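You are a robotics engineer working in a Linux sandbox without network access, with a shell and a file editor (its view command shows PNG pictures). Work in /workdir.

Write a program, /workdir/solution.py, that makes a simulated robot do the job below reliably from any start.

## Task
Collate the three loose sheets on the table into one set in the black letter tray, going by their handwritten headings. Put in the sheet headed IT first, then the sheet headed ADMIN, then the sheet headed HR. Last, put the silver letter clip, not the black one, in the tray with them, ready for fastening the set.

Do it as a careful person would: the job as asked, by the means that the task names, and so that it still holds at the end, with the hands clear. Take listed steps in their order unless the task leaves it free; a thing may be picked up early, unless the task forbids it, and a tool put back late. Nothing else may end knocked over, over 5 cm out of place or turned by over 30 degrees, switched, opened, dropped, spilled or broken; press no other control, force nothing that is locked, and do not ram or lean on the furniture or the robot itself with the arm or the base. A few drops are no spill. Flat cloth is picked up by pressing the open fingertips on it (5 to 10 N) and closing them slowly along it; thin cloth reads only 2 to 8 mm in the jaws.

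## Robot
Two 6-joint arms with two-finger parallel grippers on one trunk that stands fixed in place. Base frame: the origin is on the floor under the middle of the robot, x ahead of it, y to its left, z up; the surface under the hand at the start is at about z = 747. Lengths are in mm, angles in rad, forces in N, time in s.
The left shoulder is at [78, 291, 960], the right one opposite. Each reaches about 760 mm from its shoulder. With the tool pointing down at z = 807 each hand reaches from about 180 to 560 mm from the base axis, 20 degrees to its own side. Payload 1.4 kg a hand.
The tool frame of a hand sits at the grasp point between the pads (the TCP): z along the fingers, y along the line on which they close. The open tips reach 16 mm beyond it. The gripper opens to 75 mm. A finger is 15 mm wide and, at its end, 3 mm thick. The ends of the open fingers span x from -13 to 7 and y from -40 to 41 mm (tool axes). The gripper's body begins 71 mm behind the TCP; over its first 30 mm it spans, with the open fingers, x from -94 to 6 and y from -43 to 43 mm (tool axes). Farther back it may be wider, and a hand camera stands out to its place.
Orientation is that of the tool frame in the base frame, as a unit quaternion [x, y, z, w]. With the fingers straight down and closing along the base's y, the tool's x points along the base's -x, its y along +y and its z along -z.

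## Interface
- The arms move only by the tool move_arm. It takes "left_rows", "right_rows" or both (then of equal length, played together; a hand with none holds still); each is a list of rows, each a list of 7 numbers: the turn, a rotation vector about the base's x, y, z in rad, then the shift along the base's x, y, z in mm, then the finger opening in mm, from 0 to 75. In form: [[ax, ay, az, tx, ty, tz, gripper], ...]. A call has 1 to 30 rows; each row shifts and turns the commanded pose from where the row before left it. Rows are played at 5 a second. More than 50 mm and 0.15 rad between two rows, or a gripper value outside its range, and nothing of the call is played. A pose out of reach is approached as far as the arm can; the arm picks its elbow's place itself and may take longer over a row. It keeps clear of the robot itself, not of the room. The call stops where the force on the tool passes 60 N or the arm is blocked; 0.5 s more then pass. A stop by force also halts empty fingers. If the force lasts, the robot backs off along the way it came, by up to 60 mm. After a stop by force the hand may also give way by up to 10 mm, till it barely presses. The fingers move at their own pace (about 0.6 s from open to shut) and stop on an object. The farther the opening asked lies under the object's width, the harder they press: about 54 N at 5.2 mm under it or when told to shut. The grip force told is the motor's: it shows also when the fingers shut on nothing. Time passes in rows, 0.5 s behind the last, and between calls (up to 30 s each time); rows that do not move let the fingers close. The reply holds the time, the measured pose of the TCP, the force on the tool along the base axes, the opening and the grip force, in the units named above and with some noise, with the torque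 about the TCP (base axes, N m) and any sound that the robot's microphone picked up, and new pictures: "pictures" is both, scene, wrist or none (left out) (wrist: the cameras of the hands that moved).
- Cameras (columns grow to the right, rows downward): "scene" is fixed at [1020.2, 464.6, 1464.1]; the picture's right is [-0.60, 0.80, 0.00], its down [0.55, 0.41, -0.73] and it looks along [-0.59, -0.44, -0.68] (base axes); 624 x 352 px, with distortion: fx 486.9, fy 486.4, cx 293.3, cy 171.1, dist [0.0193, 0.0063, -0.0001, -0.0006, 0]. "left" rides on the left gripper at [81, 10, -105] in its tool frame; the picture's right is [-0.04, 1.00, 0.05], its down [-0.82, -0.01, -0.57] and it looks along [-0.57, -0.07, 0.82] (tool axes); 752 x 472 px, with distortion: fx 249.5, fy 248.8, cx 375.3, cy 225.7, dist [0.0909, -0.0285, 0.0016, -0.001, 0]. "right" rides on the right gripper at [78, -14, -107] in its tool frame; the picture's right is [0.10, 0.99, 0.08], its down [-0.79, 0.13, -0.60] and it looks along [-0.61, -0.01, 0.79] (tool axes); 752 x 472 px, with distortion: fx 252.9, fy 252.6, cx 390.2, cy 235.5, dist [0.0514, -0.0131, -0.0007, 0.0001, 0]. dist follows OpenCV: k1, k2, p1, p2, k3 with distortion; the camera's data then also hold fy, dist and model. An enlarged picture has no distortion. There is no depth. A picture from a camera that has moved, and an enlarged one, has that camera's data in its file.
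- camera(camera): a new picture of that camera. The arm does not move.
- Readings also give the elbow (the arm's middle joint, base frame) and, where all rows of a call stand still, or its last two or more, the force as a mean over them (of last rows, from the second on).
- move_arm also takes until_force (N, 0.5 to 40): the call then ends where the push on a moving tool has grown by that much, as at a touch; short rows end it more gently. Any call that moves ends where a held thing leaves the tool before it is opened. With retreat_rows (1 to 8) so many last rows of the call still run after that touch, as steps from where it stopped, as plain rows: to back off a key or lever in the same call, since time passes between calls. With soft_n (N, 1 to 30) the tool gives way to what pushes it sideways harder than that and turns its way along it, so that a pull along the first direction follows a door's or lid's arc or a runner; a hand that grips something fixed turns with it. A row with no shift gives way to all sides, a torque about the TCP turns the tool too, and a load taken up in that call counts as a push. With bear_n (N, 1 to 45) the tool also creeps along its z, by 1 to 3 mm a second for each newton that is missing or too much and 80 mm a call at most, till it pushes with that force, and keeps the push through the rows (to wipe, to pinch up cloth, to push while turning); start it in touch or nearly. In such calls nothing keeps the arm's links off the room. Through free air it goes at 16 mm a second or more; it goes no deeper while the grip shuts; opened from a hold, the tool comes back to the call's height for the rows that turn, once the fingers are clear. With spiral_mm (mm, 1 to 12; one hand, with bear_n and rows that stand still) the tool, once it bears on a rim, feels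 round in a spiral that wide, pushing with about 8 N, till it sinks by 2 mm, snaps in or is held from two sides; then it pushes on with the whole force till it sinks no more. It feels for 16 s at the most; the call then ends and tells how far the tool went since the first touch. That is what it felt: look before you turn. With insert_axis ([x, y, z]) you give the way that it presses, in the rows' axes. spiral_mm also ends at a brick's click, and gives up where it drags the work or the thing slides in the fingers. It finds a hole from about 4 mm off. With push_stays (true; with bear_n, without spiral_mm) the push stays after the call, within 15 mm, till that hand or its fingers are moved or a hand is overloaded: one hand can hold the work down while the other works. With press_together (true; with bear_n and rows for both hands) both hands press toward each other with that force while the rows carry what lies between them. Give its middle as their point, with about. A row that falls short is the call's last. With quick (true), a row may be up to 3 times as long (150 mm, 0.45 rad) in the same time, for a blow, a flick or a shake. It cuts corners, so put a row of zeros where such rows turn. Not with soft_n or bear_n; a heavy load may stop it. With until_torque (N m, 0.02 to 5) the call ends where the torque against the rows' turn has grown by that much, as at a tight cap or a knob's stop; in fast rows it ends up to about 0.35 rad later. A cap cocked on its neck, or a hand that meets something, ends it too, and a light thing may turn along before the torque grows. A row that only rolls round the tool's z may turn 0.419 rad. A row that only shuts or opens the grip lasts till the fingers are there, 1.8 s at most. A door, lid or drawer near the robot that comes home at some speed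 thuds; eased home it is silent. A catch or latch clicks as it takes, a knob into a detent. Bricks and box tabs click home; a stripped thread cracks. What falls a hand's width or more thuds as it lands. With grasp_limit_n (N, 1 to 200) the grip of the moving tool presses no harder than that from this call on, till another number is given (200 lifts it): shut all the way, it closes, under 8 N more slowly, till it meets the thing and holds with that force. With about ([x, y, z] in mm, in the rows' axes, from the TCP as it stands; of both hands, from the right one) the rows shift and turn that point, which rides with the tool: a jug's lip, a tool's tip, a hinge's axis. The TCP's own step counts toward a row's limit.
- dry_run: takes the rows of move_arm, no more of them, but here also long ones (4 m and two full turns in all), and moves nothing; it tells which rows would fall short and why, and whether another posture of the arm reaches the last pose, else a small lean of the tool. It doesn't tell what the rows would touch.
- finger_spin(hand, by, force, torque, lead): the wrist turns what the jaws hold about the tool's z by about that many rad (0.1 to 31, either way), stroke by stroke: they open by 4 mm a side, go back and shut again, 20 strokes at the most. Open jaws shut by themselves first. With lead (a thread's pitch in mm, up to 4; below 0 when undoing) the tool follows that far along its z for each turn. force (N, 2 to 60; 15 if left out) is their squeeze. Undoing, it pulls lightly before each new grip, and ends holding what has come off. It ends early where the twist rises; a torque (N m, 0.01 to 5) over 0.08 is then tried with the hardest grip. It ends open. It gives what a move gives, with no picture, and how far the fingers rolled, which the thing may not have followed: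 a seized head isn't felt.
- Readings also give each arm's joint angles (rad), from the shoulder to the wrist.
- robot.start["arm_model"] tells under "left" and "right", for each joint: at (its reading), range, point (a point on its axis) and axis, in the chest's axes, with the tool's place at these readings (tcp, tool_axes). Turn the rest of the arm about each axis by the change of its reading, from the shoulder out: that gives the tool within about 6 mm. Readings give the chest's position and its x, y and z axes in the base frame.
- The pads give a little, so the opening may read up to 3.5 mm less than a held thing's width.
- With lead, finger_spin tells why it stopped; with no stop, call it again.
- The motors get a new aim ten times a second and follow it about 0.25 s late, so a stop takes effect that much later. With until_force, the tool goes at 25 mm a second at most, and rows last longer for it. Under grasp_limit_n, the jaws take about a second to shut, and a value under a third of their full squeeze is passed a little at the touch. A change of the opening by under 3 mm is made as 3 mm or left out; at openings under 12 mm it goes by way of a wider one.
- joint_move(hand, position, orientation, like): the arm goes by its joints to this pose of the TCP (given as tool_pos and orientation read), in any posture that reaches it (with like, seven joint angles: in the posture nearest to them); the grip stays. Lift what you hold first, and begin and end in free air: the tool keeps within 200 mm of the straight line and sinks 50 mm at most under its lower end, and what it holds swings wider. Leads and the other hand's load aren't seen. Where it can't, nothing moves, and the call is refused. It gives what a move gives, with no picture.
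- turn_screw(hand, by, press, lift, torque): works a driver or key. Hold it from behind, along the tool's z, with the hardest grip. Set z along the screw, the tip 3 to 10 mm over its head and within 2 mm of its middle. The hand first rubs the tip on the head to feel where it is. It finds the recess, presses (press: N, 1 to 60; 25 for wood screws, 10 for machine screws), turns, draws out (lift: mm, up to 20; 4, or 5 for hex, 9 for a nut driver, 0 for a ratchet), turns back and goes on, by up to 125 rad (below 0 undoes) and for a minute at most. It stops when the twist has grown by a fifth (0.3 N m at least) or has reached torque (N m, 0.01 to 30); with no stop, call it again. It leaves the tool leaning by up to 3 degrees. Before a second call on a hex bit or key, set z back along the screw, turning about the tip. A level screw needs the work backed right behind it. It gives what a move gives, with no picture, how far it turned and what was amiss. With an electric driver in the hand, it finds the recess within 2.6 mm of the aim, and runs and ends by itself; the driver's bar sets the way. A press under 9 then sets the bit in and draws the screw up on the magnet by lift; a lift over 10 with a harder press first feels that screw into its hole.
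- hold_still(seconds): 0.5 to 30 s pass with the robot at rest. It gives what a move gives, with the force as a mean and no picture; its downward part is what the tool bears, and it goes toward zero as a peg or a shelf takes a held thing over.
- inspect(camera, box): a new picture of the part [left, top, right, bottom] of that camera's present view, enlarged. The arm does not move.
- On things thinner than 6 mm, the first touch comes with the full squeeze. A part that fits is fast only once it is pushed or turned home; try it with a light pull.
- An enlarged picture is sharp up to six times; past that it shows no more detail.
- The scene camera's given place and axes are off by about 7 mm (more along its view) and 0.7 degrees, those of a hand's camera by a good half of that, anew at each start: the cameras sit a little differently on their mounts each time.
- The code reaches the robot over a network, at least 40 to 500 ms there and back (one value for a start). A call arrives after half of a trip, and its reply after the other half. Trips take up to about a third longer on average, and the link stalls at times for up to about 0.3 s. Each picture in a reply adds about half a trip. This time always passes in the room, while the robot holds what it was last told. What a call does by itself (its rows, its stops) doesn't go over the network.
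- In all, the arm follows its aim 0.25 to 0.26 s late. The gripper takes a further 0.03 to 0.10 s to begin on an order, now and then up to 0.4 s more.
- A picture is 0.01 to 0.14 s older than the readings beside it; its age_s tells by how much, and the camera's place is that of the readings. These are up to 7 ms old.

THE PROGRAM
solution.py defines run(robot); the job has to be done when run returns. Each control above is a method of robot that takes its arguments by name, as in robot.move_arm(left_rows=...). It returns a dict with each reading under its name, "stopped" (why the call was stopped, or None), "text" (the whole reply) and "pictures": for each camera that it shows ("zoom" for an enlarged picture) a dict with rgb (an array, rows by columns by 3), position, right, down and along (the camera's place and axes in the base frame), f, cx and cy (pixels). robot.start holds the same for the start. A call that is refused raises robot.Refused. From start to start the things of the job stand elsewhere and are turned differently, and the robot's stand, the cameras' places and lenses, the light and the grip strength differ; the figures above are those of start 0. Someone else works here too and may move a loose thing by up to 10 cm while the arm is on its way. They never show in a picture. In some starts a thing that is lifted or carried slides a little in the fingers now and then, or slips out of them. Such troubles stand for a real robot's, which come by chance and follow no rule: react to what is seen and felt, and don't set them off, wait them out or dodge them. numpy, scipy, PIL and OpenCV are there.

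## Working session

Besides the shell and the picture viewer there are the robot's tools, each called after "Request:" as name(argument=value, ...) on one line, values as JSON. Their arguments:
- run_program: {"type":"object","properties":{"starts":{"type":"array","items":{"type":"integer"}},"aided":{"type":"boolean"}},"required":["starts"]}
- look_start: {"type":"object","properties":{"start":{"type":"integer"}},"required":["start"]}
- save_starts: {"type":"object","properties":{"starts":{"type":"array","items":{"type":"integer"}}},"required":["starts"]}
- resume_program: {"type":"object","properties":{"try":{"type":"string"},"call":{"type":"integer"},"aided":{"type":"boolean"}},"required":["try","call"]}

Start 0 reads:
time: 0.0
left_tool_pos: [292.0, 162.7, 998.5]
left_orientation: [0.003, 1.0, 0.003, 0.002]
left_force: [-0.7, -0.1, -0.4]
left_ft_torque: [0.0, -0.02, 0.03]
left_width: 75.0
left_finger_force: 0.0
left_joint angles: [0.466, 0.14, 0.0, 1.602, 1.4, 1.578, 0.461]
left_elbow: [111.1, 274.1, 1221.2]
right_tool_pos: [265.8, -57.0, 999.3]
right_orientation: [-0.002, 1.0, 0.004, -0.001]
right_force: [-1.1, 0.2, -1.4]
right_ft_torque: [0.01, 0.0, 0.02]
right_width: 75.0
right_finger_force: 0.0
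right_joint angles: [0.768, 0.293, 0.0, 1.412, 1.431, 1.562, 0.764]
right_elbow: [129.0, -233.0, 1213.0]
chest position: [0.1, -0.1, 959.9]
chest axes: [[1.0, -0.0001, 0.0], [0.0001, 1.0, 0.0], [0.0, 0.0, 1.0]]
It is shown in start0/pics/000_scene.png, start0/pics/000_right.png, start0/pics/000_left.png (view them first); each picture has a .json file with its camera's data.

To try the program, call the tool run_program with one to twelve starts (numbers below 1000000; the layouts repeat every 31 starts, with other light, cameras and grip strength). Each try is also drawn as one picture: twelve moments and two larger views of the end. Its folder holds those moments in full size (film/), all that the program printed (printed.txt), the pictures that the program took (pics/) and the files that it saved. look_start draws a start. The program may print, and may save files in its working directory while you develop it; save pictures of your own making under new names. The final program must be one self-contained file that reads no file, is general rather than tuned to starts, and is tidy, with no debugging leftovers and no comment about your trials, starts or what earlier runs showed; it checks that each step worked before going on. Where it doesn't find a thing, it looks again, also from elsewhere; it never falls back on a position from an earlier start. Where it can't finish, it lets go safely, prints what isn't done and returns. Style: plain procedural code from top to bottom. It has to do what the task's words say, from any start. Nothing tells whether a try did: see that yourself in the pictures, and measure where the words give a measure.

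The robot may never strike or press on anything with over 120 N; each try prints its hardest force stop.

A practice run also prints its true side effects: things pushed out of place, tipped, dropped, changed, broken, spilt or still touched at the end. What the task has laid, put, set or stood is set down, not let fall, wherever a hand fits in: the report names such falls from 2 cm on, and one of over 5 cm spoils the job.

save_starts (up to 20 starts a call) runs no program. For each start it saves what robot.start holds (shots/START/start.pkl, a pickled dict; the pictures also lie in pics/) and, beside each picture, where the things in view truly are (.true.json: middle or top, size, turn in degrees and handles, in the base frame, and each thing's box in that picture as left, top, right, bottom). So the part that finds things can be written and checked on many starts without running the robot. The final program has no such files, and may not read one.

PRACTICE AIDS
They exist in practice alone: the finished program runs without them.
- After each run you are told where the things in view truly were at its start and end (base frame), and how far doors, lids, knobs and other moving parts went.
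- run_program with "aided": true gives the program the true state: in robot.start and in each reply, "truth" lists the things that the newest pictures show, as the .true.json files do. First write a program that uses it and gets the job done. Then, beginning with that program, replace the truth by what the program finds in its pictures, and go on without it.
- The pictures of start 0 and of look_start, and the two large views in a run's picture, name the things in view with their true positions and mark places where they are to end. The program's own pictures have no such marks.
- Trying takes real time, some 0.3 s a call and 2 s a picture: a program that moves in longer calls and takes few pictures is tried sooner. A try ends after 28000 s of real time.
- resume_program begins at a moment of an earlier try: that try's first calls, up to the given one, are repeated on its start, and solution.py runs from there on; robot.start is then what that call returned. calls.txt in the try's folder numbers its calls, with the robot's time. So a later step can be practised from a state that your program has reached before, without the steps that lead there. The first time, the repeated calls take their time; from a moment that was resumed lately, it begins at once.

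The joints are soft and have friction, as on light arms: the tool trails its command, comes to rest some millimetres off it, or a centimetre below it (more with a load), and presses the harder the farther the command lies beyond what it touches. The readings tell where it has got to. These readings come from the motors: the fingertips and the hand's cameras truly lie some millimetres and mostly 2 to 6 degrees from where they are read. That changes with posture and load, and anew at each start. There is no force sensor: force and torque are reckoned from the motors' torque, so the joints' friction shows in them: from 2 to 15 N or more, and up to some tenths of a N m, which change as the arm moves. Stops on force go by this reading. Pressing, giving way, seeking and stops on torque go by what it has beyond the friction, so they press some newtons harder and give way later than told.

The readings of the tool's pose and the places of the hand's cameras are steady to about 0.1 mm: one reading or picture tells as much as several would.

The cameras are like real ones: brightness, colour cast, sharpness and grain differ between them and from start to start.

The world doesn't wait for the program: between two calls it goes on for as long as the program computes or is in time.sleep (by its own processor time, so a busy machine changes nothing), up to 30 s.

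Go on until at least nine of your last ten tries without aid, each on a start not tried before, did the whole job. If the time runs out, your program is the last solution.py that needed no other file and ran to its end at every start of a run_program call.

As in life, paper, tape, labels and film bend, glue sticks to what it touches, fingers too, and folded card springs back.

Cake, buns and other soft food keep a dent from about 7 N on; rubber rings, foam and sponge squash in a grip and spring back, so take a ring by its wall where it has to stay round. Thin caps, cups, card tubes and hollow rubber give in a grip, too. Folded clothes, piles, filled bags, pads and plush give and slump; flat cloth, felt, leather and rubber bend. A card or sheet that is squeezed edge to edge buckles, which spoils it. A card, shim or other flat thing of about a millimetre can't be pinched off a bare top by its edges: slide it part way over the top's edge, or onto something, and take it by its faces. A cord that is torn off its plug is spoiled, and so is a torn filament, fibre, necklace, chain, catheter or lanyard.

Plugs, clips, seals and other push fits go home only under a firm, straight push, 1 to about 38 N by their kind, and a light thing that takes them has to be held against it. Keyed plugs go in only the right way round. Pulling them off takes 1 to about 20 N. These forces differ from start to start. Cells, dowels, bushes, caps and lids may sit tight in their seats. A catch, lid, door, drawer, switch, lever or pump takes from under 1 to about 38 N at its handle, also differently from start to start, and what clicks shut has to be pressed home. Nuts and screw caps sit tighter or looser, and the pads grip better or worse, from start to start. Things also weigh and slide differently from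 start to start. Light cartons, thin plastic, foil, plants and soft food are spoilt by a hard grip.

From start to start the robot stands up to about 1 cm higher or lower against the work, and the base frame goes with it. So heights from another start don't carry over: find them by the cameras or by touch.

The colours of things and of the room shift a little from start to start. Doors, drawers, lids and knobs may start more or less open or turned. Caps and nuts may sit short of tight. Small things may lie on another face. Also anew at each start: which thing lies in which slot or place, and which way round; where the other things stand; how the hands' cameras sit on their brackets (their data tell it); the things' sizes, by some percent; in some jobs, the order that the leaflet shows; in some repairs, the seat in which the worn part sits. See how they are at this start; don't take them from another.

```bash
cd /workdir; ls -laR . | head -50; cat start0/pics/*.json; nproc; free -g; python3 -V; pip list 2>/dev/null
```

```text
.:
total 16
drwxr-xr-x  4 agent agent 4096 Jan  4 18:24 .
drwxr-xr-x 22 root  root  4096 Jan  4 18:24 ..
drwxr-xr-x  2 agent agent 4096 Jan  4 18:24 pics
drwxr-xr-x  3 agent agent 4096 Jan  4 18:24 start0

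./pics:
total 8
drwxr-xr-x 2 agent agent 4096 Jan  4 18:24 .
drwxr-xr-x 4 agent agent 4096 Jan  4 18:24 ..

./start0:
total 12
drwxr-xr-x 3 agent agent 4096 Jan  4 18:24 .
drwxr-xr-x 4 agent agent 4096 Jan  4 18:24 ..
drwxr-xr-x 2 agent agent 4096 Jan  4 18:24 pics

./start0/pics:
total 1204
drwxr-xr-x 2 agent agent   4096 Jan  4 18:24 .
drwxr-xr-x 3 agent agent   4096 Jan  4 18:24 ..
-rw-r--r-- 1 agent agent    276 Jan  1  1970 000_left.json
-rw-r--r-- 1 agent agent 473765 Jan  1  1970 000_left.png
-rw-r--r-- 1 agent agent    275 Jan  1  1970 000_right.json
-rw-r--r-- 1 agent agent 477342 Jan  1  1970 000_right.png
-rw-r--r-- 1 agent agent    276 Jan  1  1970 000_scene.json
-rw-r--r-- 1 agent agent 256885 Jan  1  1970 000_scene.png
{"position": [210.4, 173.5, 1104.5], "right": [0.0495, 0.9977, -0.0457], "down": [0.8184, -0.0142, 0.5745], "along": [0.5725, -0.0658, -0.8172], "f": 249.5, "cx": 375.3, "cy": 225.7, "fy": 248.8, "dist": [0.0909, -0.0285, 0.0016, -0.001, 0], "model": "radial", "age_s": 0.115}{"position": [186.0, -72.4, 1106.2], "right": [-0.1031, 0.9918, -0.0759], "down": [0.7893, 0.1281, 0.6006], "along": [0.6053, 0.002, -0.7959], "f": 252.9, "cx": 390.2, "cy": 235.5, "fy": 252.6, "dist": [0.0514, -0.0131, -0.0007, 0.0001, 0], "model": "radial", "age_s": 0.119}{"position": [1020.2, 464.6, 1464.1], "right": [-0.5975, 0.8019, 0.0], "down": [0.5465, 0.4072, -0.7318], "along": [-0.5868, -0.4372, -0.6815], "f": 486.9, "cx": 293.3, "cy": 171.1, "fy": 486.4, "dist": [0.0193, 0.0063, -0.0001, -0.0006, 0], "model": "radial", "age_s": 0.095}2
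               total        used        free      shared  buff/cache   available
Mem:               3           0           3           0           0           3
Swap:              0           0           0
Python 3.13.15
```

View /workdir/start0/pics/000_scene.png

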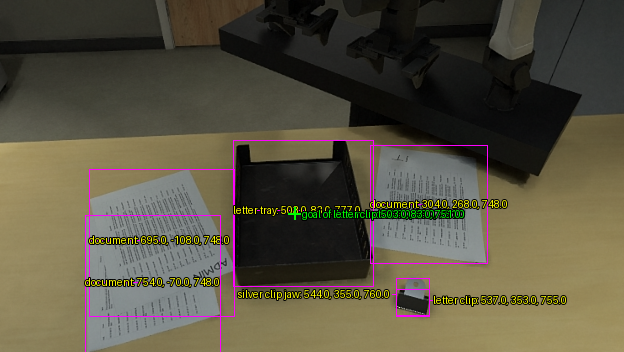

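View /workdir/start0/pics/000_right.png

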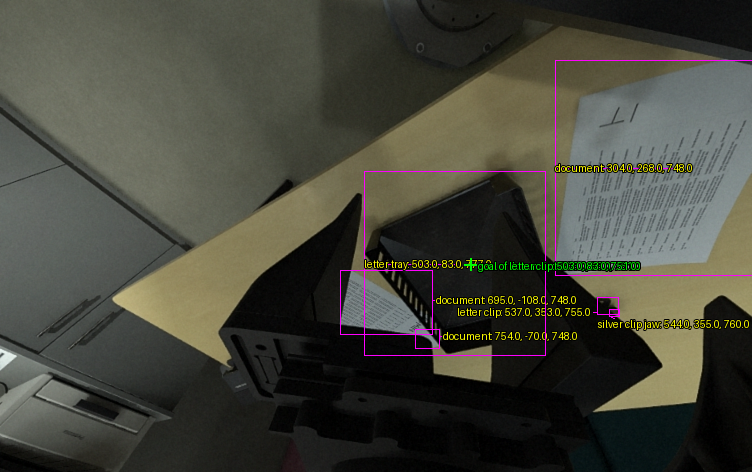

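View /workdir/start0/pics/000_left.png

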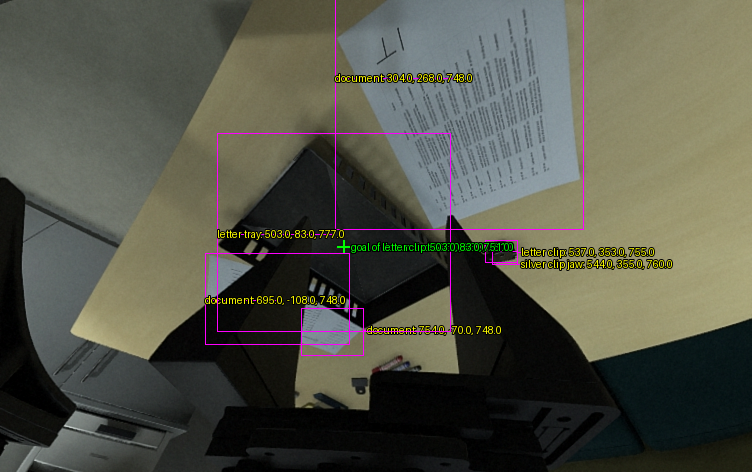

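Request:
save_starts(starts=[0,1,2,3,4,5,6,7,8,9,10,11,12,13,14,15,16,17,18,19])

```text
shots/0: start.pkl, pics/000_scene.true.json, pics/000_right.true.json, pics/000_left.true.json
shots/1: start.pkl, pics/000_scene.true.json, pics/000_right.true.json, pics/000_left.true.json
shots/2: start.pkl, pics/000_scene.true.json, pics/000_right.true.json, pics/000_left.true.json
shots/3: start.pkl, pics/000_scene.true.json, pics/000_right.true.json, pics/000_left.true.json
shots/4: start.pkl, pics/000_scene.true.json, pics/000_right.true.json, pics/000_left.true.json
shots/5: start.pkl, pics/000_scene.true.json, pics/000_right.true.json, pics/000_left.true.json
shots/6: start.pkl, pics/000_scene.true.json, pics/000_right.true.json, pics/000_left.true.json
shots/7: start.pkl, pics/000_scene.true.json, pics/000_right.true.json, pics/000_left.true.json
shots/8: start.pkl, pics/000_scene.true.json, pics/000_right.true.json, pics/000_left.true.json
shots/9: start.pkl, pics/000_scene.true.json, pics/000_right.true.json, pics/000_left.true.json
shots/10: start.pkl, pics/000_scene.true.json, pics/000_right.true.json, pics/000_left.true.json
shots/11: start.pkl, pics/000_scene.true.json, pics/000_right.true.json, pics/000_left.true.json
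shots/12: start.pkl, pics/000_scene.true.json, pics/000_right.true.json, pics/000_left.true.json
shots/13: start.pkl, pics/000_scene.true.json, pics/000_right.true.json, pics/000_left.true.json
shots/14: start.pkl, pics/000_scene.true.json, pics/000_right.true.json, pics/000_left.true.json
shots/15: start.pkl, pics/000_scene.true.json, pics/000_right.true.json, pics/000_left.true.json
shots/16: start.pkl, pics/000_scene.true.json, pics/000_right.true.json, pics/000_left.true.json
shots/17: start.pkl, pics/000_scene.true.json, pics/000_right.true.json, pics/000_left.true.json
shots/18: start.pkl, pics/000_scene.true.json, pics/000_right.true.json, pics/000_left.true.json
shots/19: start.pkl, pics/000_scene.true.json, pics/000_right.true.json, pics/000_left.true.json
```

```bash
cd /workdir; ls -R shots | head -40; cat shots/0/pics/*scene.true.json; python3 -c "
import pickle
d=pickle.load(open('shots/0/start.pkl','rb'))
for k,v in d.items():
    if k!='pictures': print(k,v)
print({k:(v if k!='rgb' else v.shape) for k,v in d['pictures']['scene'].items()})
import cv2,scipy,numpy,PIL;print(cv2.__version__,scipy.__version__,numpy.__version__,PIL.__version__)
"; python3 -c "import matplotlib"; python3 -c "import mujoco"
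```

```text
shots:
0
1
10
11
12
13
14
15
16
17
18
19
2
3
4
5
6
7
8
9

shots/0:
pics
start.pkl

shots/0/pics:
000_left.json
000_left.png
000_left.true.json
000_right.json
000_right.png
000_right.true.json
000_scene.json
000_scene.png
000_scene.true.json

shots/1:
pics
start.pkl
{"time_s": 0.0, "things": [{"name": "document", "centre": [304.0, 268.0, 748.0], "corners": [[394.0, 425.0, 753.0], [125.0, 301.0, 749.0], [213.0, 110.0, 750.0], [483.0, 235.0, 747.0]], "top_z": 753.0, "own_corners": [[125.0, 301.0, 749.0], [213.0, 110.0, 750.0], [483.0, 235.0, 747.0], [394.0, 425.0, 753.0]], "lies_open": 1.0, "box": [370, 145, 487, 263]}, {"name": "tray", "top": [503.0, 83.0, 751.0], "size": [222.0, 305.0], "yaw": -49.0}, {"name": "document", "centre": [695.0, -108.0, 748.0], "corners": [[857.0, -26.0, 748.0], [671.0, 72.0, 747.0], [533.0, -191.0, 749.0], [718.0, -288.0, 747.0]], "top_z": 749.0, "own_corners": [[533.0, -191.0, 749.0], [718.0, -288.0, 747.0], [857.0, -26.0, 748.0], [671.0, 72.0, 747.0]], "lies_open": 1.0, "box": [89, 169, 234, 316]}, {"name": "document", "centre": [754.0, -70.0, 748.0], "corners": [[925.0, -9.0, 750.0], [754.0, 112.0, 751.0], [582.0, -131.0, 747.0], [754.0, -252.0, 749.0]], "top_z": 751.0, "own_corners": [[582.0, -131.0, 747.0], [754.0, -252.0, 749.0], [925.0, -9.0, 750.0], [754.0, 112.0, 751.0]], "lies_open": 1.0, "box": [85, 215, 220, 352]}, {"name": "letter clip", "centre": [537.0, 353.0, 755.0], "size": [50.0, 50.0, 16.0], "yaw": 109.0, "tilt": 0, "foot_top_z": [747.0, 763.0], "box": [396, 289, 429, 316]}, {"name": "letter tray", "centre": [503.0, 83.0, 777.0], "size": [236.0, 319.0, 60.0], "yaw": -49.0, "tilt": 0, "foot_top_z": [747.0, 807.0], "box": [233, 140, 373, 286]}, {"name": "silver clip jaw", "centre": [544.0, 355.0, 760.0], "handles":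 [[519.0, 347.0, 772.0]], "moves": "turns", "axis": [0.33, -0.94, 0.0], "pivot": [538.0, 353.0, 756.0], "now": -0.0, "shut_open": [0.0, 30.0], "box": [396, 278, 429, 315]}]}stopped None
text time: 0.0
left_tool_pos: [292.0, 162.7, 998.5]
left_orientation: [0.003, 1.0, 0.003, 0.002]
left_force: [-0.7, -0.1, -0.4]
left_ft_torque: [0.0, -0.02, 0.03]
left_width: 75.0
left_finger_force: 0.0
left_joint angles: [0.466, 0.14, 0.0, 1.602, 1.4, 1.578, 0.461]
left_elbow: [111.1, 274.1, 1221.2]
right_tool_pos: [265.8, -57.0, 999.3]
right_orientation: [-0.002, 1.0, 0.004, -0.001]
right_force: [-1.1, 0.2, -1.4]
right_ft_torque: [0.01, 0.0, 0.02]
right_width: 75.0
right_finger_force: 0.0
right_joint angles: [0.768, 0.293, 0.0, 1.412, 1.431, 1.562, 0.764]
right_elbow: [129.0, -233.0, 1213.0]
chest position: [0.1, -0.1, 959.9]
chest axes: [[1.0, -0.0001, 0.0], [0.0001, 1.0, 0.0], [0.0, 0.0, 1.0]]
time 0.0
left_tool_pos [292.0, 162.7, 998.5]
left_orientation [0.003, 1.0, 0.003, 0.002]
left_force [-0.7, -0.1, -0.4]
left_ft_torque [0.0, -0.02, 0.03]
left_width 75.0
left_finger_force 0.0
left_joint angles [0.466, 0.14, 0.0, 1.602, 1.4, 1.578, 0.461]
left_elbow [111.1, 274.1, 1221.2]
right_tool_pos [265.8, -57.0, 999.3]
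right_orientation [-0.002, 1.0, 0.004, -0.001]
right_force [-1.1, 0.2, -1.4]
right_ft_torque [0.01, 0.0, 0.02]
right_width 75.0
right_finger_force 0.0
right_joint angles [0.768, 0.293, 0.0, 1.412, 1.431, 1.562, 0.764]
right_elbow [129.0, -233.0, 1213.0]
chest position [0.1, -0.1, 959.9]
chest axes [[1.0, -0.0001, 0.0], [0.0001, 1.0, 0.0], [0.0, 0.0, 1.0]]
arm_model {'left': {'at': [0.46618, 0.1398, 0.0, 1.60151, 1.4001, 1.57795, 0.46147], 'range': [[-2.58309, 3.01942], [-1.53589, 2.05949], [0.0, 0.0], [0.03491, 3.05433], [-1.53589, 1.53589], [0.03491, 3.10669], [-2.05949, 2.05949]], 'point': [[60.0, 300.0, -40.9], [77.9, 291.0, 0.0], [77.9, 291.0, 0.0], [110.7, 274.4, 261.4], [335.5, 161.3, 278.9], [370.8, 143.6, 204.9], [335.6, 161.6, 169.6]], 'axis': [[0.0, 0.0, -1.0], [0.4495, 0.8933, 0.0], [0.0, 0.0, 0.0], [0.4495, 0.8933, 0.0], [0.4495, 0.8933, 0.0], [0.8933, -0.4495, 0.0001], [-0.0033, -0.0063, 1.0]], 'slides': [False, False, False, False, False, False, False], 'tcp': [292.1, 162.6, 38.5], 'tool_axes': [[-1.0, 0.0047, -0.0033], [0.0047, 1.0, 0.0063], [0.0033, 0.0063, -1.0]]}, 'right': {'at': [0.76777, 0.29322, 0.0, 1.41162, 1.43152, 1.56259, 0.76428], 'range': [[-2.58309, 3.01942], [-1.53589, 2.05949], [0.0, 0.0], [0.03491, 3.05433], [-1.53589, 1.53589], [0.03491, 3.10669], [-2.05949, 2.05949]], 'point': [[60.0, -300.0, -40.9], [74.4, -286.1, 0.0], [74.4, -286.1, 0.0], [129.3, -233.1, 252.7], [309.8, -58.9, 279.4], [338.5, -31.2, 205.6], [310.0, -58.3, 170.1]], 'axis': [[0.0, 0.0, 1.0], [-0.6945, 0.7195, 0.0], [0.0, 0.0, 0.0], [-0.6945, 0.7195, 0.0], [-0.6945, 0.7195, 0.0], [-0.7195, -0.6945, -0.0052], [-0.002, 0.0095, -1.0]], 'slides': [False, False, False, False, False, False, False], 'tcp': [265.7, -57.2, 39.2], 'tool_axes': [[-1.0, -0.0034, 0.0019], [-0.0034, 1.0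, 0.0095], [-0.002, 0.0095, -1.0]]}}
{'position': array([1020.2,  464.6, 1464.1]), 'right': array([-0.5975,  0.8019,  0.    ]), 'down': array([ 0.5465,  0.4072, -0.7318]), 'along': array([-0.5868, -0.4372, -0.6815]), 'f': 486.9, 'cx': 293.3, 'cy': 171.1, 'fy': 486.4, 'dist': array([ 0.0193,  0.0063, -0.0001, -0.0006,  0.    ]), 'model': 'radial', 'age_s': 0.095, 'rgb': (352, 624, 3)}
4.12.0 1.16.1 2.3.5 12.3.0Traceback (most recent call last):
  File "<string>", line 1, in <module>
    import matplotlib
ModuleNotFoundError: No module named 'matplotlib'
```

Request:
save_starts(starts=[20,21,22,23,24,25,26,27,28,29,30,31,32,33,34,35,36,37,38,39])

```text
shots/20: start.pkl, pics/000_scene.true.json, pics/000_right.true.json, pics/000_left.true.json
shots/21: start.pkl, pics/000_scene.true.json, pics/000_right.true.json, pics/000_left.true.json
shots/22: start.pkl, pics/000_scene.true.json, pics/000_right.true.json, pics/000_left.true.json
shots/23: start.pkl, pics/000_scene.true.json, pics/000_right.true.json, pics/000_left.true.json
shots/24: start.pkl, pics/000_scene.true.json, pics/000_right.true.json, pics/000_left.true.json
shots/25: start.pkl, pics/000_scene.true.json, pics/000_right.true.json, pics/000_left.true.json
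shots/26: start.pkl, pics/000_scene.true.json, pics/000_right.true.json, pics/000_left.true.json
shots/27: start.pkl, pics/000_scene.true.json, pics/000_right.true.json, pics/000_left.true.json
shots/28: start.pkl, pics/000_scene.true.json, pics/000_right.true.json, pics/000_left.true.json
shots/29: start.pkl, pics/000_scene.true.json, pics/000_right.true.json, pics/000_left.true.json
shots/30: start.pkl, pics/000_scene.true.json, pics/000_right.true.json, pics/000_left.true.json
shots/31: start.pkl, pics/000_scene.true.json, pics/000_right.true.json, pics/000_left.true.json
shots/32: start.pkl, pics/000_scene.true.json, pics/000_right.true.json, pics/000_left.true.json
shots/33: start.pkl, pics/000_scene.true.json, pics/000_right.true.json, pics/000_left.true.json
shots/34: start.pkl, pics/000_scene.true.json, pics/000_right.true.json, pics/000_left.true.json
shots/35: start.pkl, pics/000_scene.true.json, pics/000_right.true.json, pics/000_left.true.json
shots/36: start.pkl, pics/000_scene.true.json, pics/000_right.true.json, pics/000_left.true.json
shots/37: start.pkl, pics/000_scene.true.json, pics/000_right.true.json, pics/000_left.true.json
shots/38: start.pkl, pics/000_scene.true.json, pics/000_right.true.json, pics/000_left.true.json
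shots/39: start.pkl, pics/000_scene.true.json, pics/000_right.true.json, pics/000_left.true.json
```

```bash
cd /workdir; mkdir -p dev v; cat > dev/mont.py <<'E'
import cv2,numpy as np,sys
def mont(ims,cols,labels=None):
    h=max(i.shape[0] for i in ims);w=max(i.shape[1] for i in ims)
    rows=(len(ims)+cols-1)//cols
    out=np.zeros((rows*h,cols*w,3),np.uint8)
    for k,i in enumerate(ims):
        if i.ndim==2:i=cv2.cvtColor(i,cv2.COLOR_GRAY2BGR)
        i=i.copy()
        if labels: cv2.putText(i,str(labels[k]),(4,16),0,0.55,(0,255,255),1)
        out[k//cols*h:k//cols*h+i.shape[0],k%cols*w:k%cols*w+i.shape[1]]=i
    return out
if __name__=='__main__':
    out=sys.argv[1];cols=int(sys.argv[2]);fs=sys.argv[3:]
    cv2.imwrite(out,mont([cv2.imread(f) for f in fs],cols,[f[-24:] for f in fs]))
E
python3 dev/mont.py v/a.png 3 shots/{0..11}/pics/000_scene.png;python3 dev/mont.py v/b.png 3 shots/{12..23}/pics/000_scene.png; python3 dev/mont.py v/c.png 3 shots/{24..35}/pics/000_scene.png
```

```text
(no output)
```

View /workdir/v/a.png

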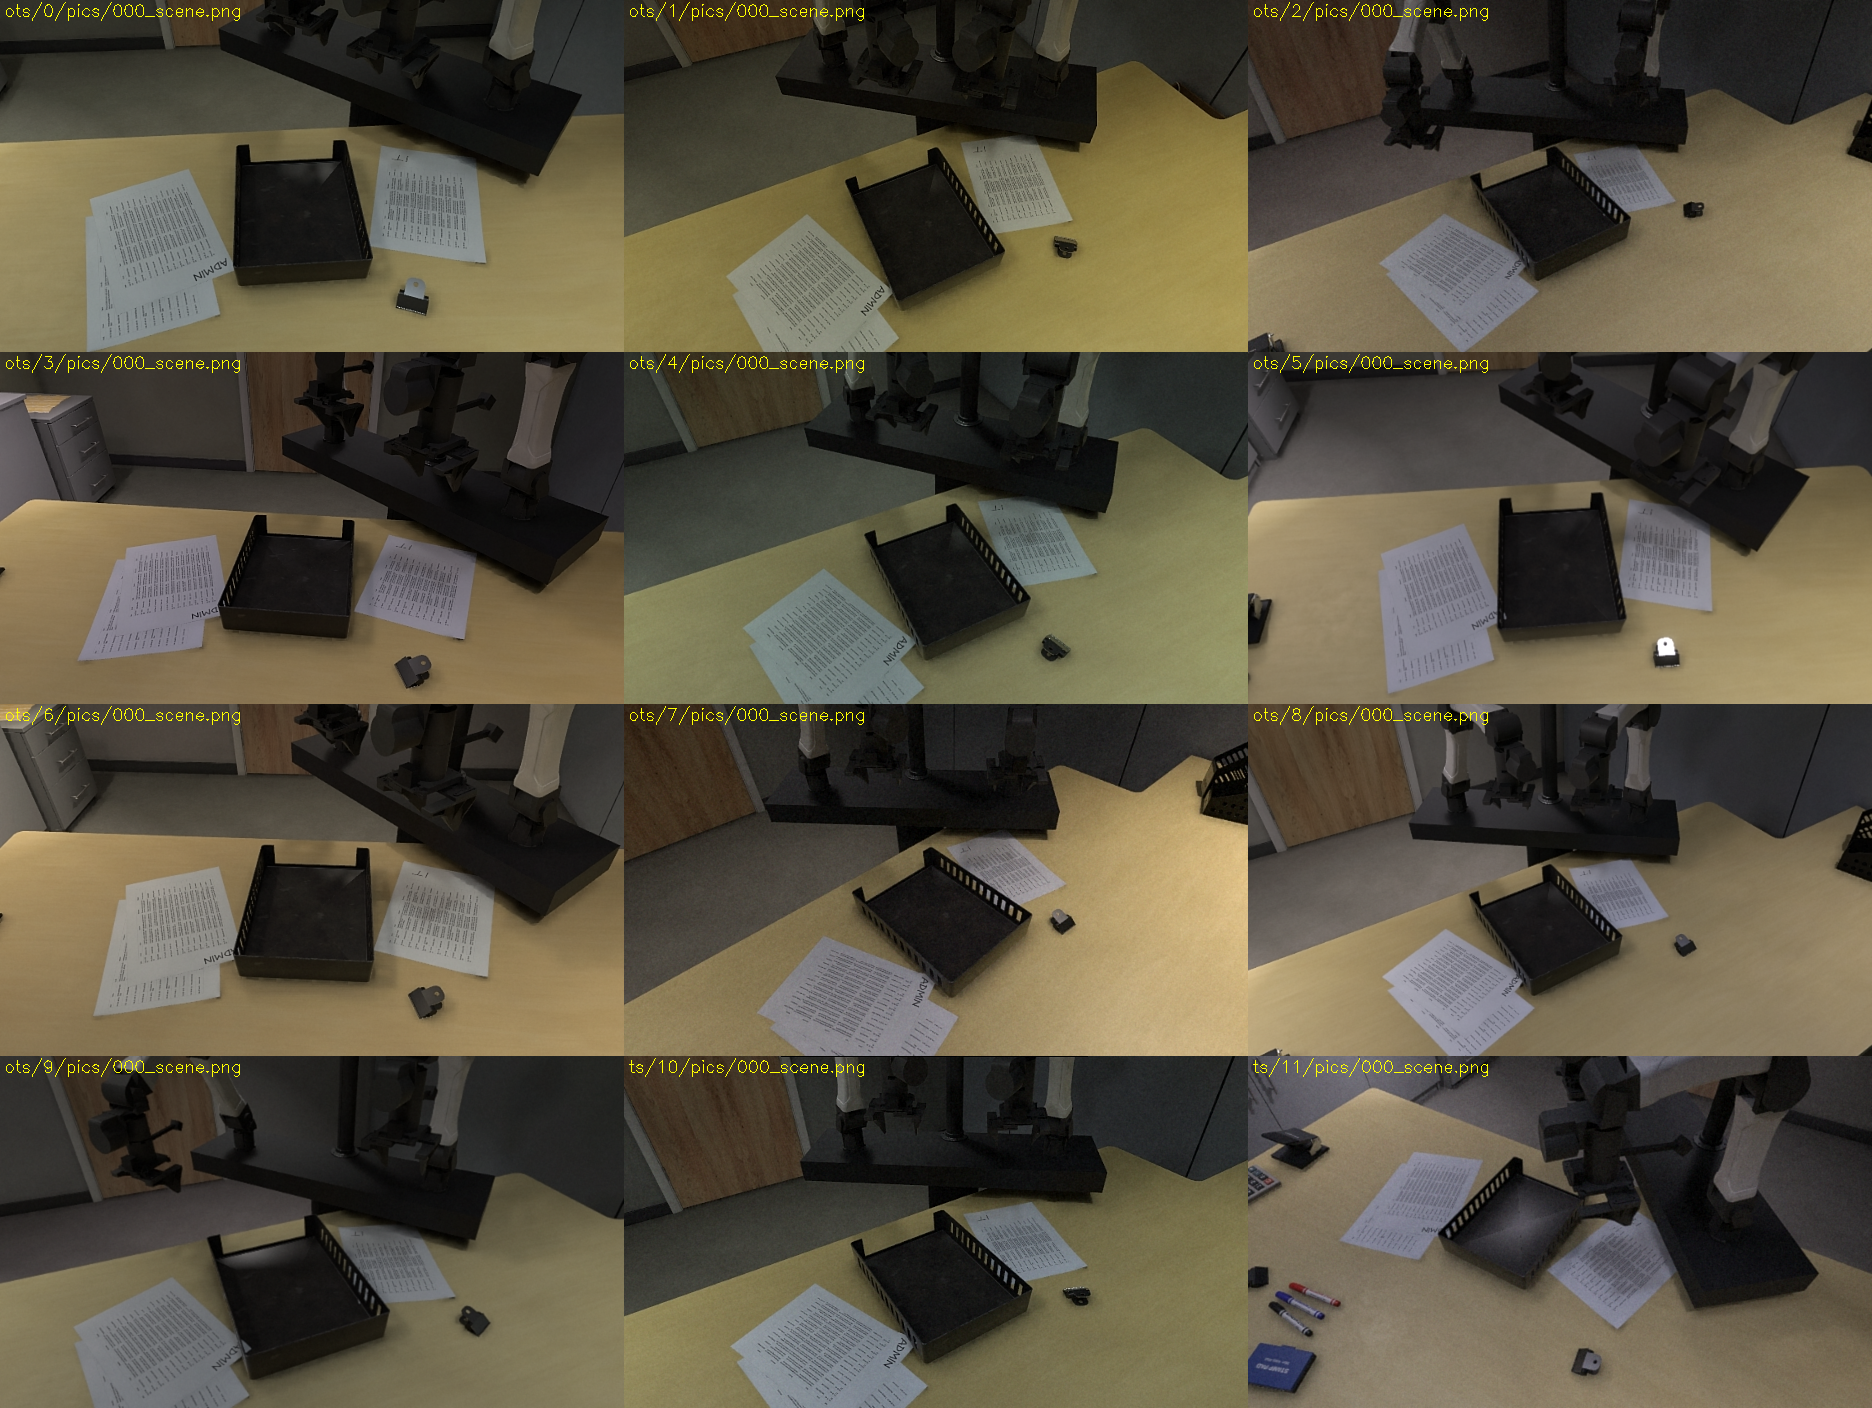

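View /workdir/v/b.png

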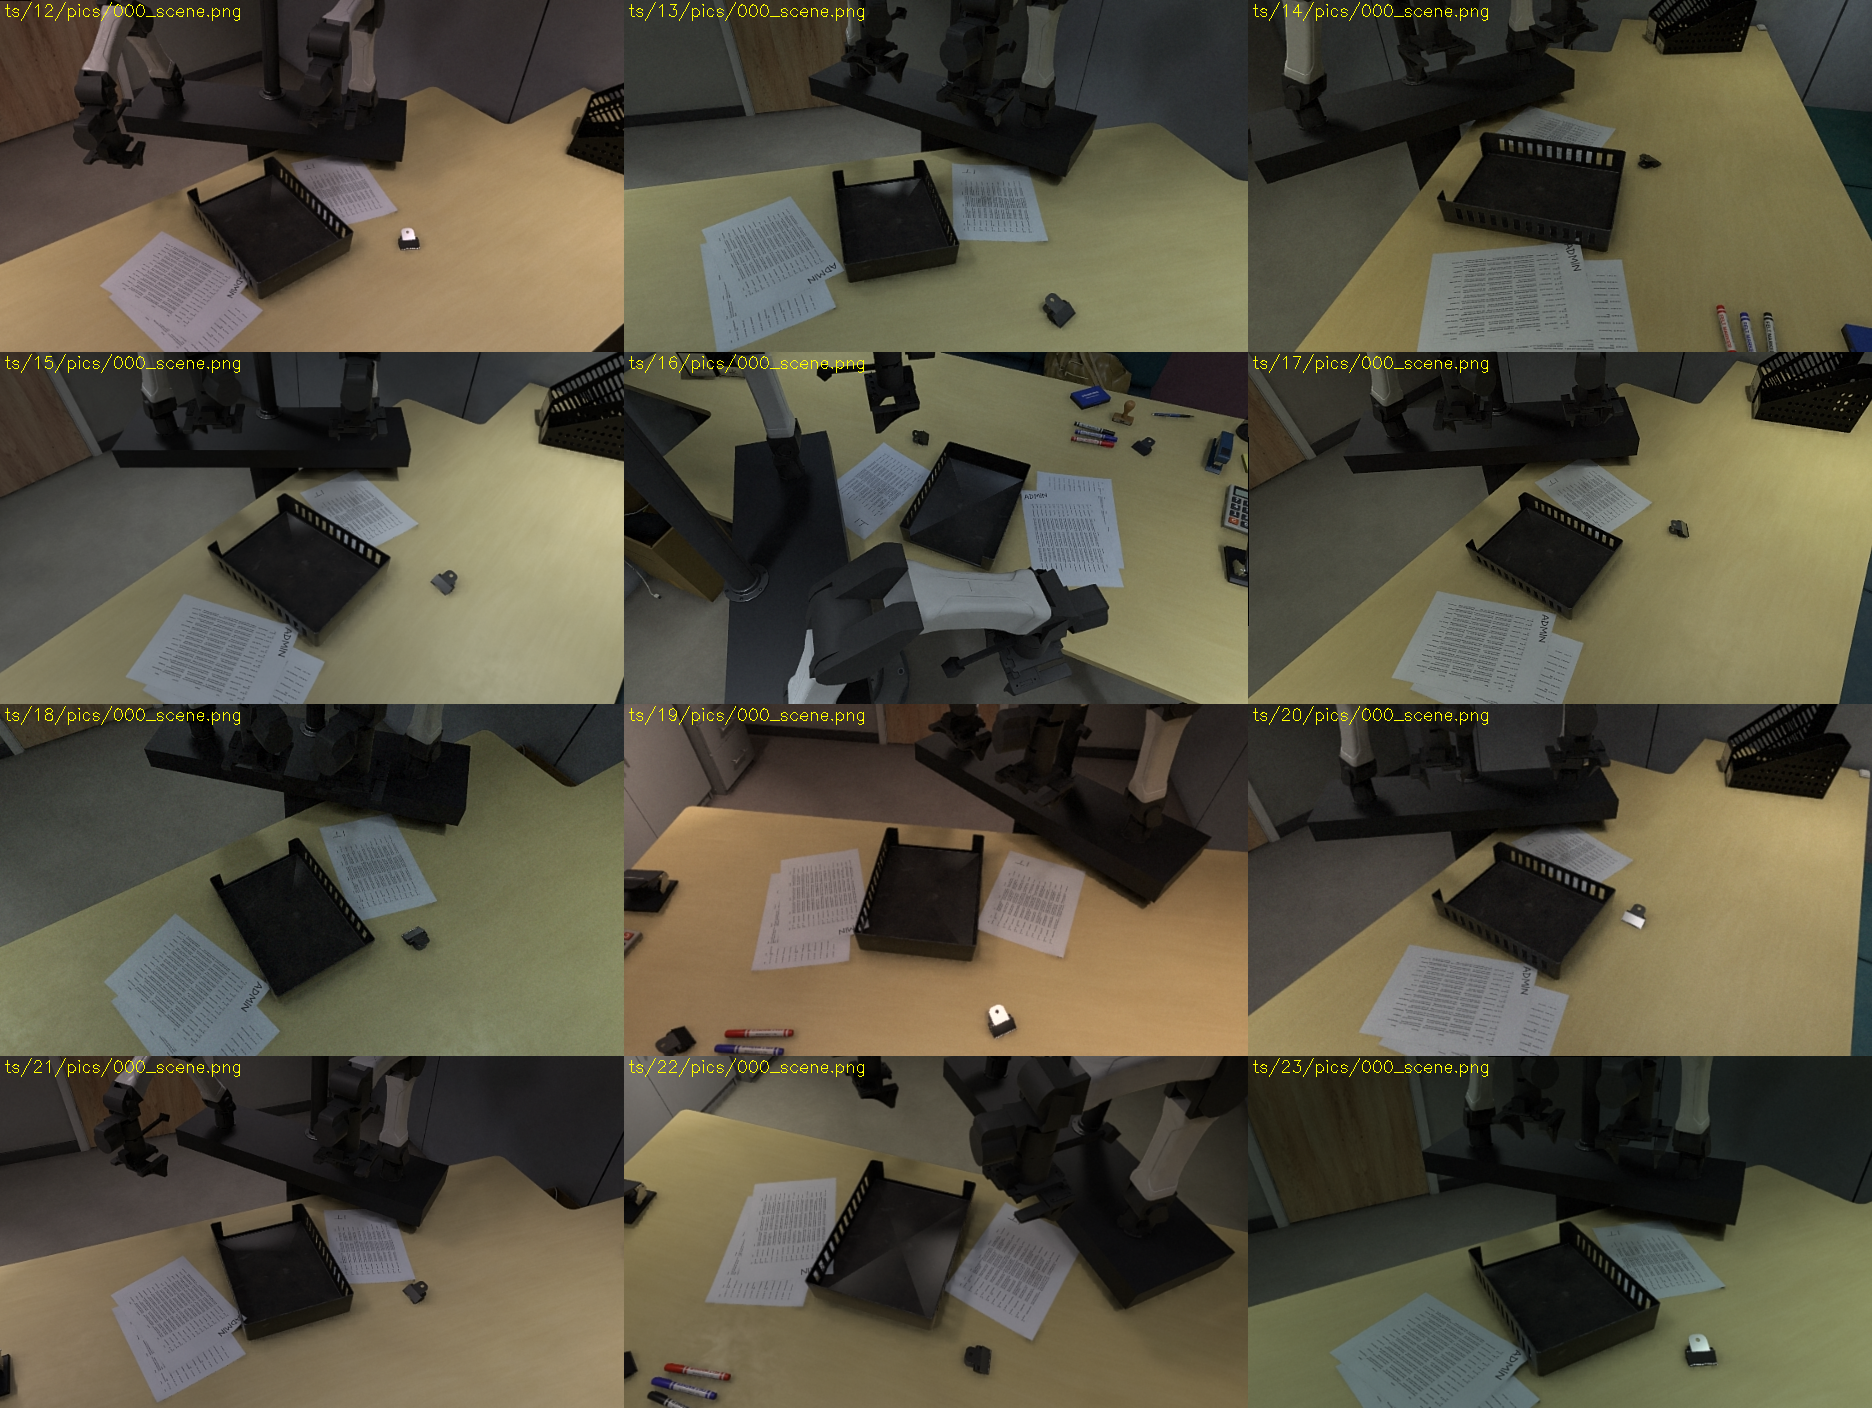

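View /workdir/v/c.png

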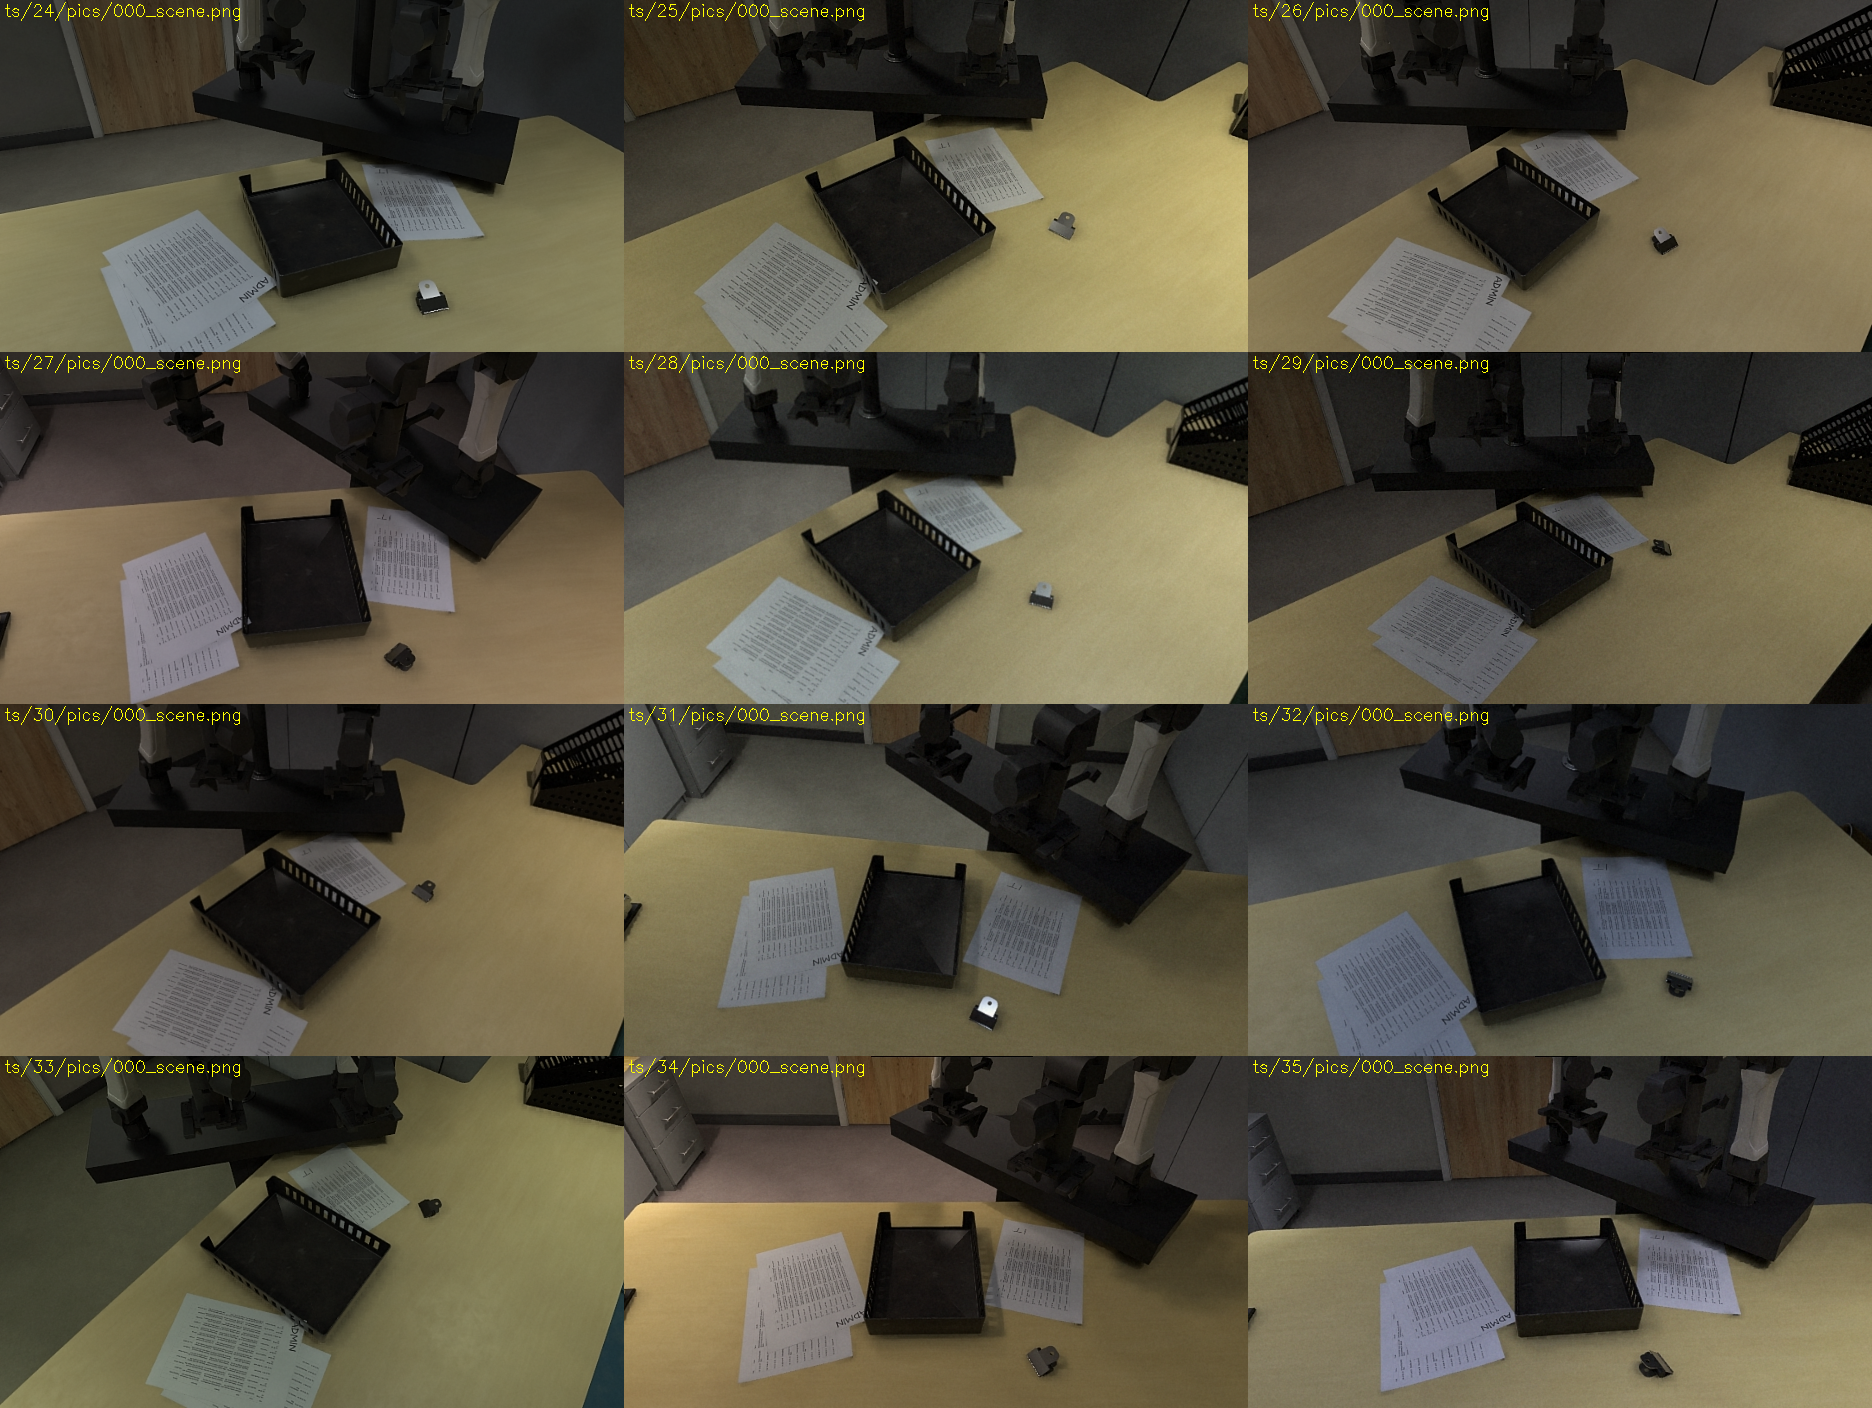

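```bash
cd /workdir; cat > dev/tab.py <<'E'
import json,pickle,numpy as np
def truth(s):
    T={}
    for c in ['scene','left','right']:
        for t in json.load(open(f'shots/{s}/pics/000_{c}.true.json'))['things']:
            T[(t['name'],tuple(t.get('centre',t.get('top'))))]=t
    return list(T.values())
if __name__=='__main__':
  for s in range(34):
    d=pickle.load(open(f'shots/{s}/start.pkl','rb'))
    o=f'{s:2d} '
    for t in sorted(truth(s),key=lambda t:(t['name'],t.get('centre',[0])[0])):
        if t['name']=='document':
            c=np.array(t['own_corners']);a=c[1]-c[0];b=c[3]-c[0]
            o+='D(%d,%d %.0f %dx%d z%d) '%(*t['centre'][:2],np.degrees(np.arctan2(b[1],b[0])),np.linalg.norm(a),np.linalg.norm(b),t['top_z']-t['centre'][2])
        elif t['name'] in('letter clip','letter tray'):
            o+='%s(%d,%d,%d %.0f %d) '%(t['name'][7:],*t['centre'][:2],t['foot_top_z'][0],t['yaw'],t['size'][0])
        elif t['name'] not in ('tray','silver clip jaw'): o+=t['name']
    print(o)
E
python3 dev/tab.py
```

```text
 0 D(304,268 25 210x296 z5) D(695,-108 62 208x297 z1) D(754,-70 55 210x297 z3) clip(537,353,747 109 50) tray(503,83,747 -49 236) 
 1 D(289,252 23 209x296 z6) D(667,-137 61 209x296 z4) D(728,-100 53 210x297 z3) clip(460,391,748 -91 50) tray(482,61,748 -51 246) 
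 2 D(303,246 24 209x296 z6) D(688,-131 63 210x297 z5) D(746,-97 54 209x297 z3) clip(428,446,756 -2 50) tray(496,59,756 -50 274) 
 3 D(303,236 27 210x296 z5) D(707,-120 65 209x297 z3) D(766,-83 57 209x296 z4) clip(514,383,757 63 50) tray(509,59,757 -47 243) 
 4 D(268,273 31 209x296 z5) D(694,-61 69 209x297 z3) D(751,-17 61 210x297 z4) clip(571,375,760 -116 50) tray(485,109,760 -43 244) 
 5 D(269,263 31 210x297 z6) D(695,-72 68 210x296 z5) D(750,-29 60 209x296 z3) clip(493,405,753 136 50) tray(486,99,754 -44 260) 
 6 D(279,277 33 209x297 z5) D(722,-37 72 209x296 z4) D(775,10 63 210x297 z3) clip(471,417,755 67 50) tray(504,124,755 -41 246) 
 7 D(289,273 31 209x296 z6) D(716,-60 69 209x296 z5) D(772,-16 61 209x296 z4) clip(499,402,755 132 50) tray(506,110,755 -43 258) 
 8 D(315,246 22 209x296 z5) D(689,-140 59 209x295 z13) D(752,-109 53 209x297 z4) clip(523,433,754 131 50) tray(507,54,754 -51 268) 
 9 D(274,261 32 209x296 z6) D(710,-56 71 209x296 z6) D(764,-11 63 209x296 z3) clip(401,473,754 163 50) tray(494,106,754 -41 276) 
10 D(340,202 22 209x296 z5) D(713,-189 61 210x296 z5) D(774,-156 52 210x297 z3) clip(537,319,752 -75 50) tray(531,8,752 -52 256) 
11 D(254,261 34 209x296 z6) D(704,-54 70 209x296 z1) D(752,-2 64 210x297 z4) clip(396,489,749 59 50) tray(480,110,749 -40 237) 
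12 D(256,269 29 209x296 z6) D(671,-75 68 209x296 z6) D(726,-34 59 210x296 z3) clip(442,461,753 106 50) tray(464,99,753 -45 275) 
13 D(290,302 30 209x296 z6) D(711,-40 67 210x297 z1) D(767,3 60 209x296 z4) clip(536,541,754 164 50) tray(504,134,754 -44 236) 
14 D(297,263 26 209x296 z5) D(693,-102 63 210x296 z13) D(756,-63 56 209x296 z3) clip(549,386,753 -179 50) tray(501,84,753 -48 271) 
15 D(287,274 33 209x297 z5) D(728,-41 72 209x296 z5) D(780,9 63 210x296 z4) clip(554,477,740 35 50) tray(509,122,740 -41 266) 
16 D(261,286 36 209x296 z5) D(715,-11 74 209x297 z4) D(766,38 66 209x297 z3) clip(435,444,750 71 50) tray(491,141,750 -38 247) 
17 D(279,274 34 209x297 z5) D(727,-33 72 210x296 z1) D(779,15 64 209x296 z4) clip(450,491,755 170 50) tray(506,125,755 -40 235) 
18 D(297,246 30 209x297 z6) D(718,-90 68 209x297 z3) D(776,-49 60 208x297 z3) clip(485,375,743 -47 50) tray(512,80,743 -44 243) 
19 D(328,214 24 209x296 z6) D(710,-160 60 209x294 z14) D(774,-128 54 209x296 z3) clip(637,373,752 162 50) tray(524,28,752 -50 267) 
20 D(247,276 33 209x296 z6) D(684,-46 70 210x297 z4) D(738,-1 62 209x297 z4) clip(530,378,747 46 50) tray(470,118,747 -42 261) 
21 D(258,316 33 210x297 z5) D(699,9 70 209x295 z16) D(753,50 63 210x296 z3) clip(367,502,757 56 50) tray(482,164,757 -41 268) 
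22 D(290,239 33 210x296 z6) D(734,-74 72 210x297 z6) D(786,-31 63 210x296 z3) clip(475,396,759 -124 50) tray(515,84,759 -41 274) 
23 D(282,265 34 209x296 z5) D(727,-42 73 209x296 z8) D(778,0 64 210x296 z3) clip(561,405,743 116 50) tray(507,113,743 -41 254) 
24 D(242,255 29 210x296 z5) D(659,-83 66 209x297 z3) D(716,-48 59 209x297 z4) clip(541,354,754 130 50) tray(454,86,754 -45 242) 
25 D(323,259 22 209x296 z5) D(704,-128 62 209x296 z6) D(761,-97 53 209x297 z3) clip(506,444,743 59 50) tray(516,66,743 -51 273) 
26 D(264,290 33 210x296 z6) D(704,-28 70 210x296 z3) D(757,18 63 209x296 z4) clip(544,486,753 125 50) tray(487,135,753 -41 249) 
27 D(253,282 36 209x296 z5) D(708,-13 74 210x296 z4) D(760,36 66 210x297 z4) clip(481,433,757 -6 50) tray(484,138,757 -38 259) 
28 D(267,287 31 209x297 z6) D(697,-35 66 209x296 z5) D(751,-1 61 209x296 z3) clip(549,477,745 76 50) tray(485,125,746 -43 257) 
29 D(297,225 23 210x297 z6) D(679,-148 57 209x295 z6) D(738,-124 53 210x296 z3) clip(431,407,746 174 50) tray(491,36,746 -51 269) 
30 D(270,264 34 209x296 z5) D(712,-45 73 209x296 z6) D(765,1 64 209x296 z3) clip(364,477,748 43 50) tray(493,112,748 -40 276) 
31 D(304,268 25 210x296 z5) D(695,-108 62 208x297 z1) D(754,-70 55 210x297 z3) clip(537,353,747 109 50) tray(503,83,747 -49 236) 
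32 D(289,252 23 209x296 z6) D(667,-137 61 209x296 z4) D(728,-100 53 210x297 z3) clip(460,391,748 -91 50) tray(482,61,748 -51 246) 
33 D(303,246 24 209x296 z6) D(688,-131 63 210x297 z5) D(746,-97 54 209x297 z3) clip(428,446,756 -2 50) tray(496,59,756 -50 274) 
```

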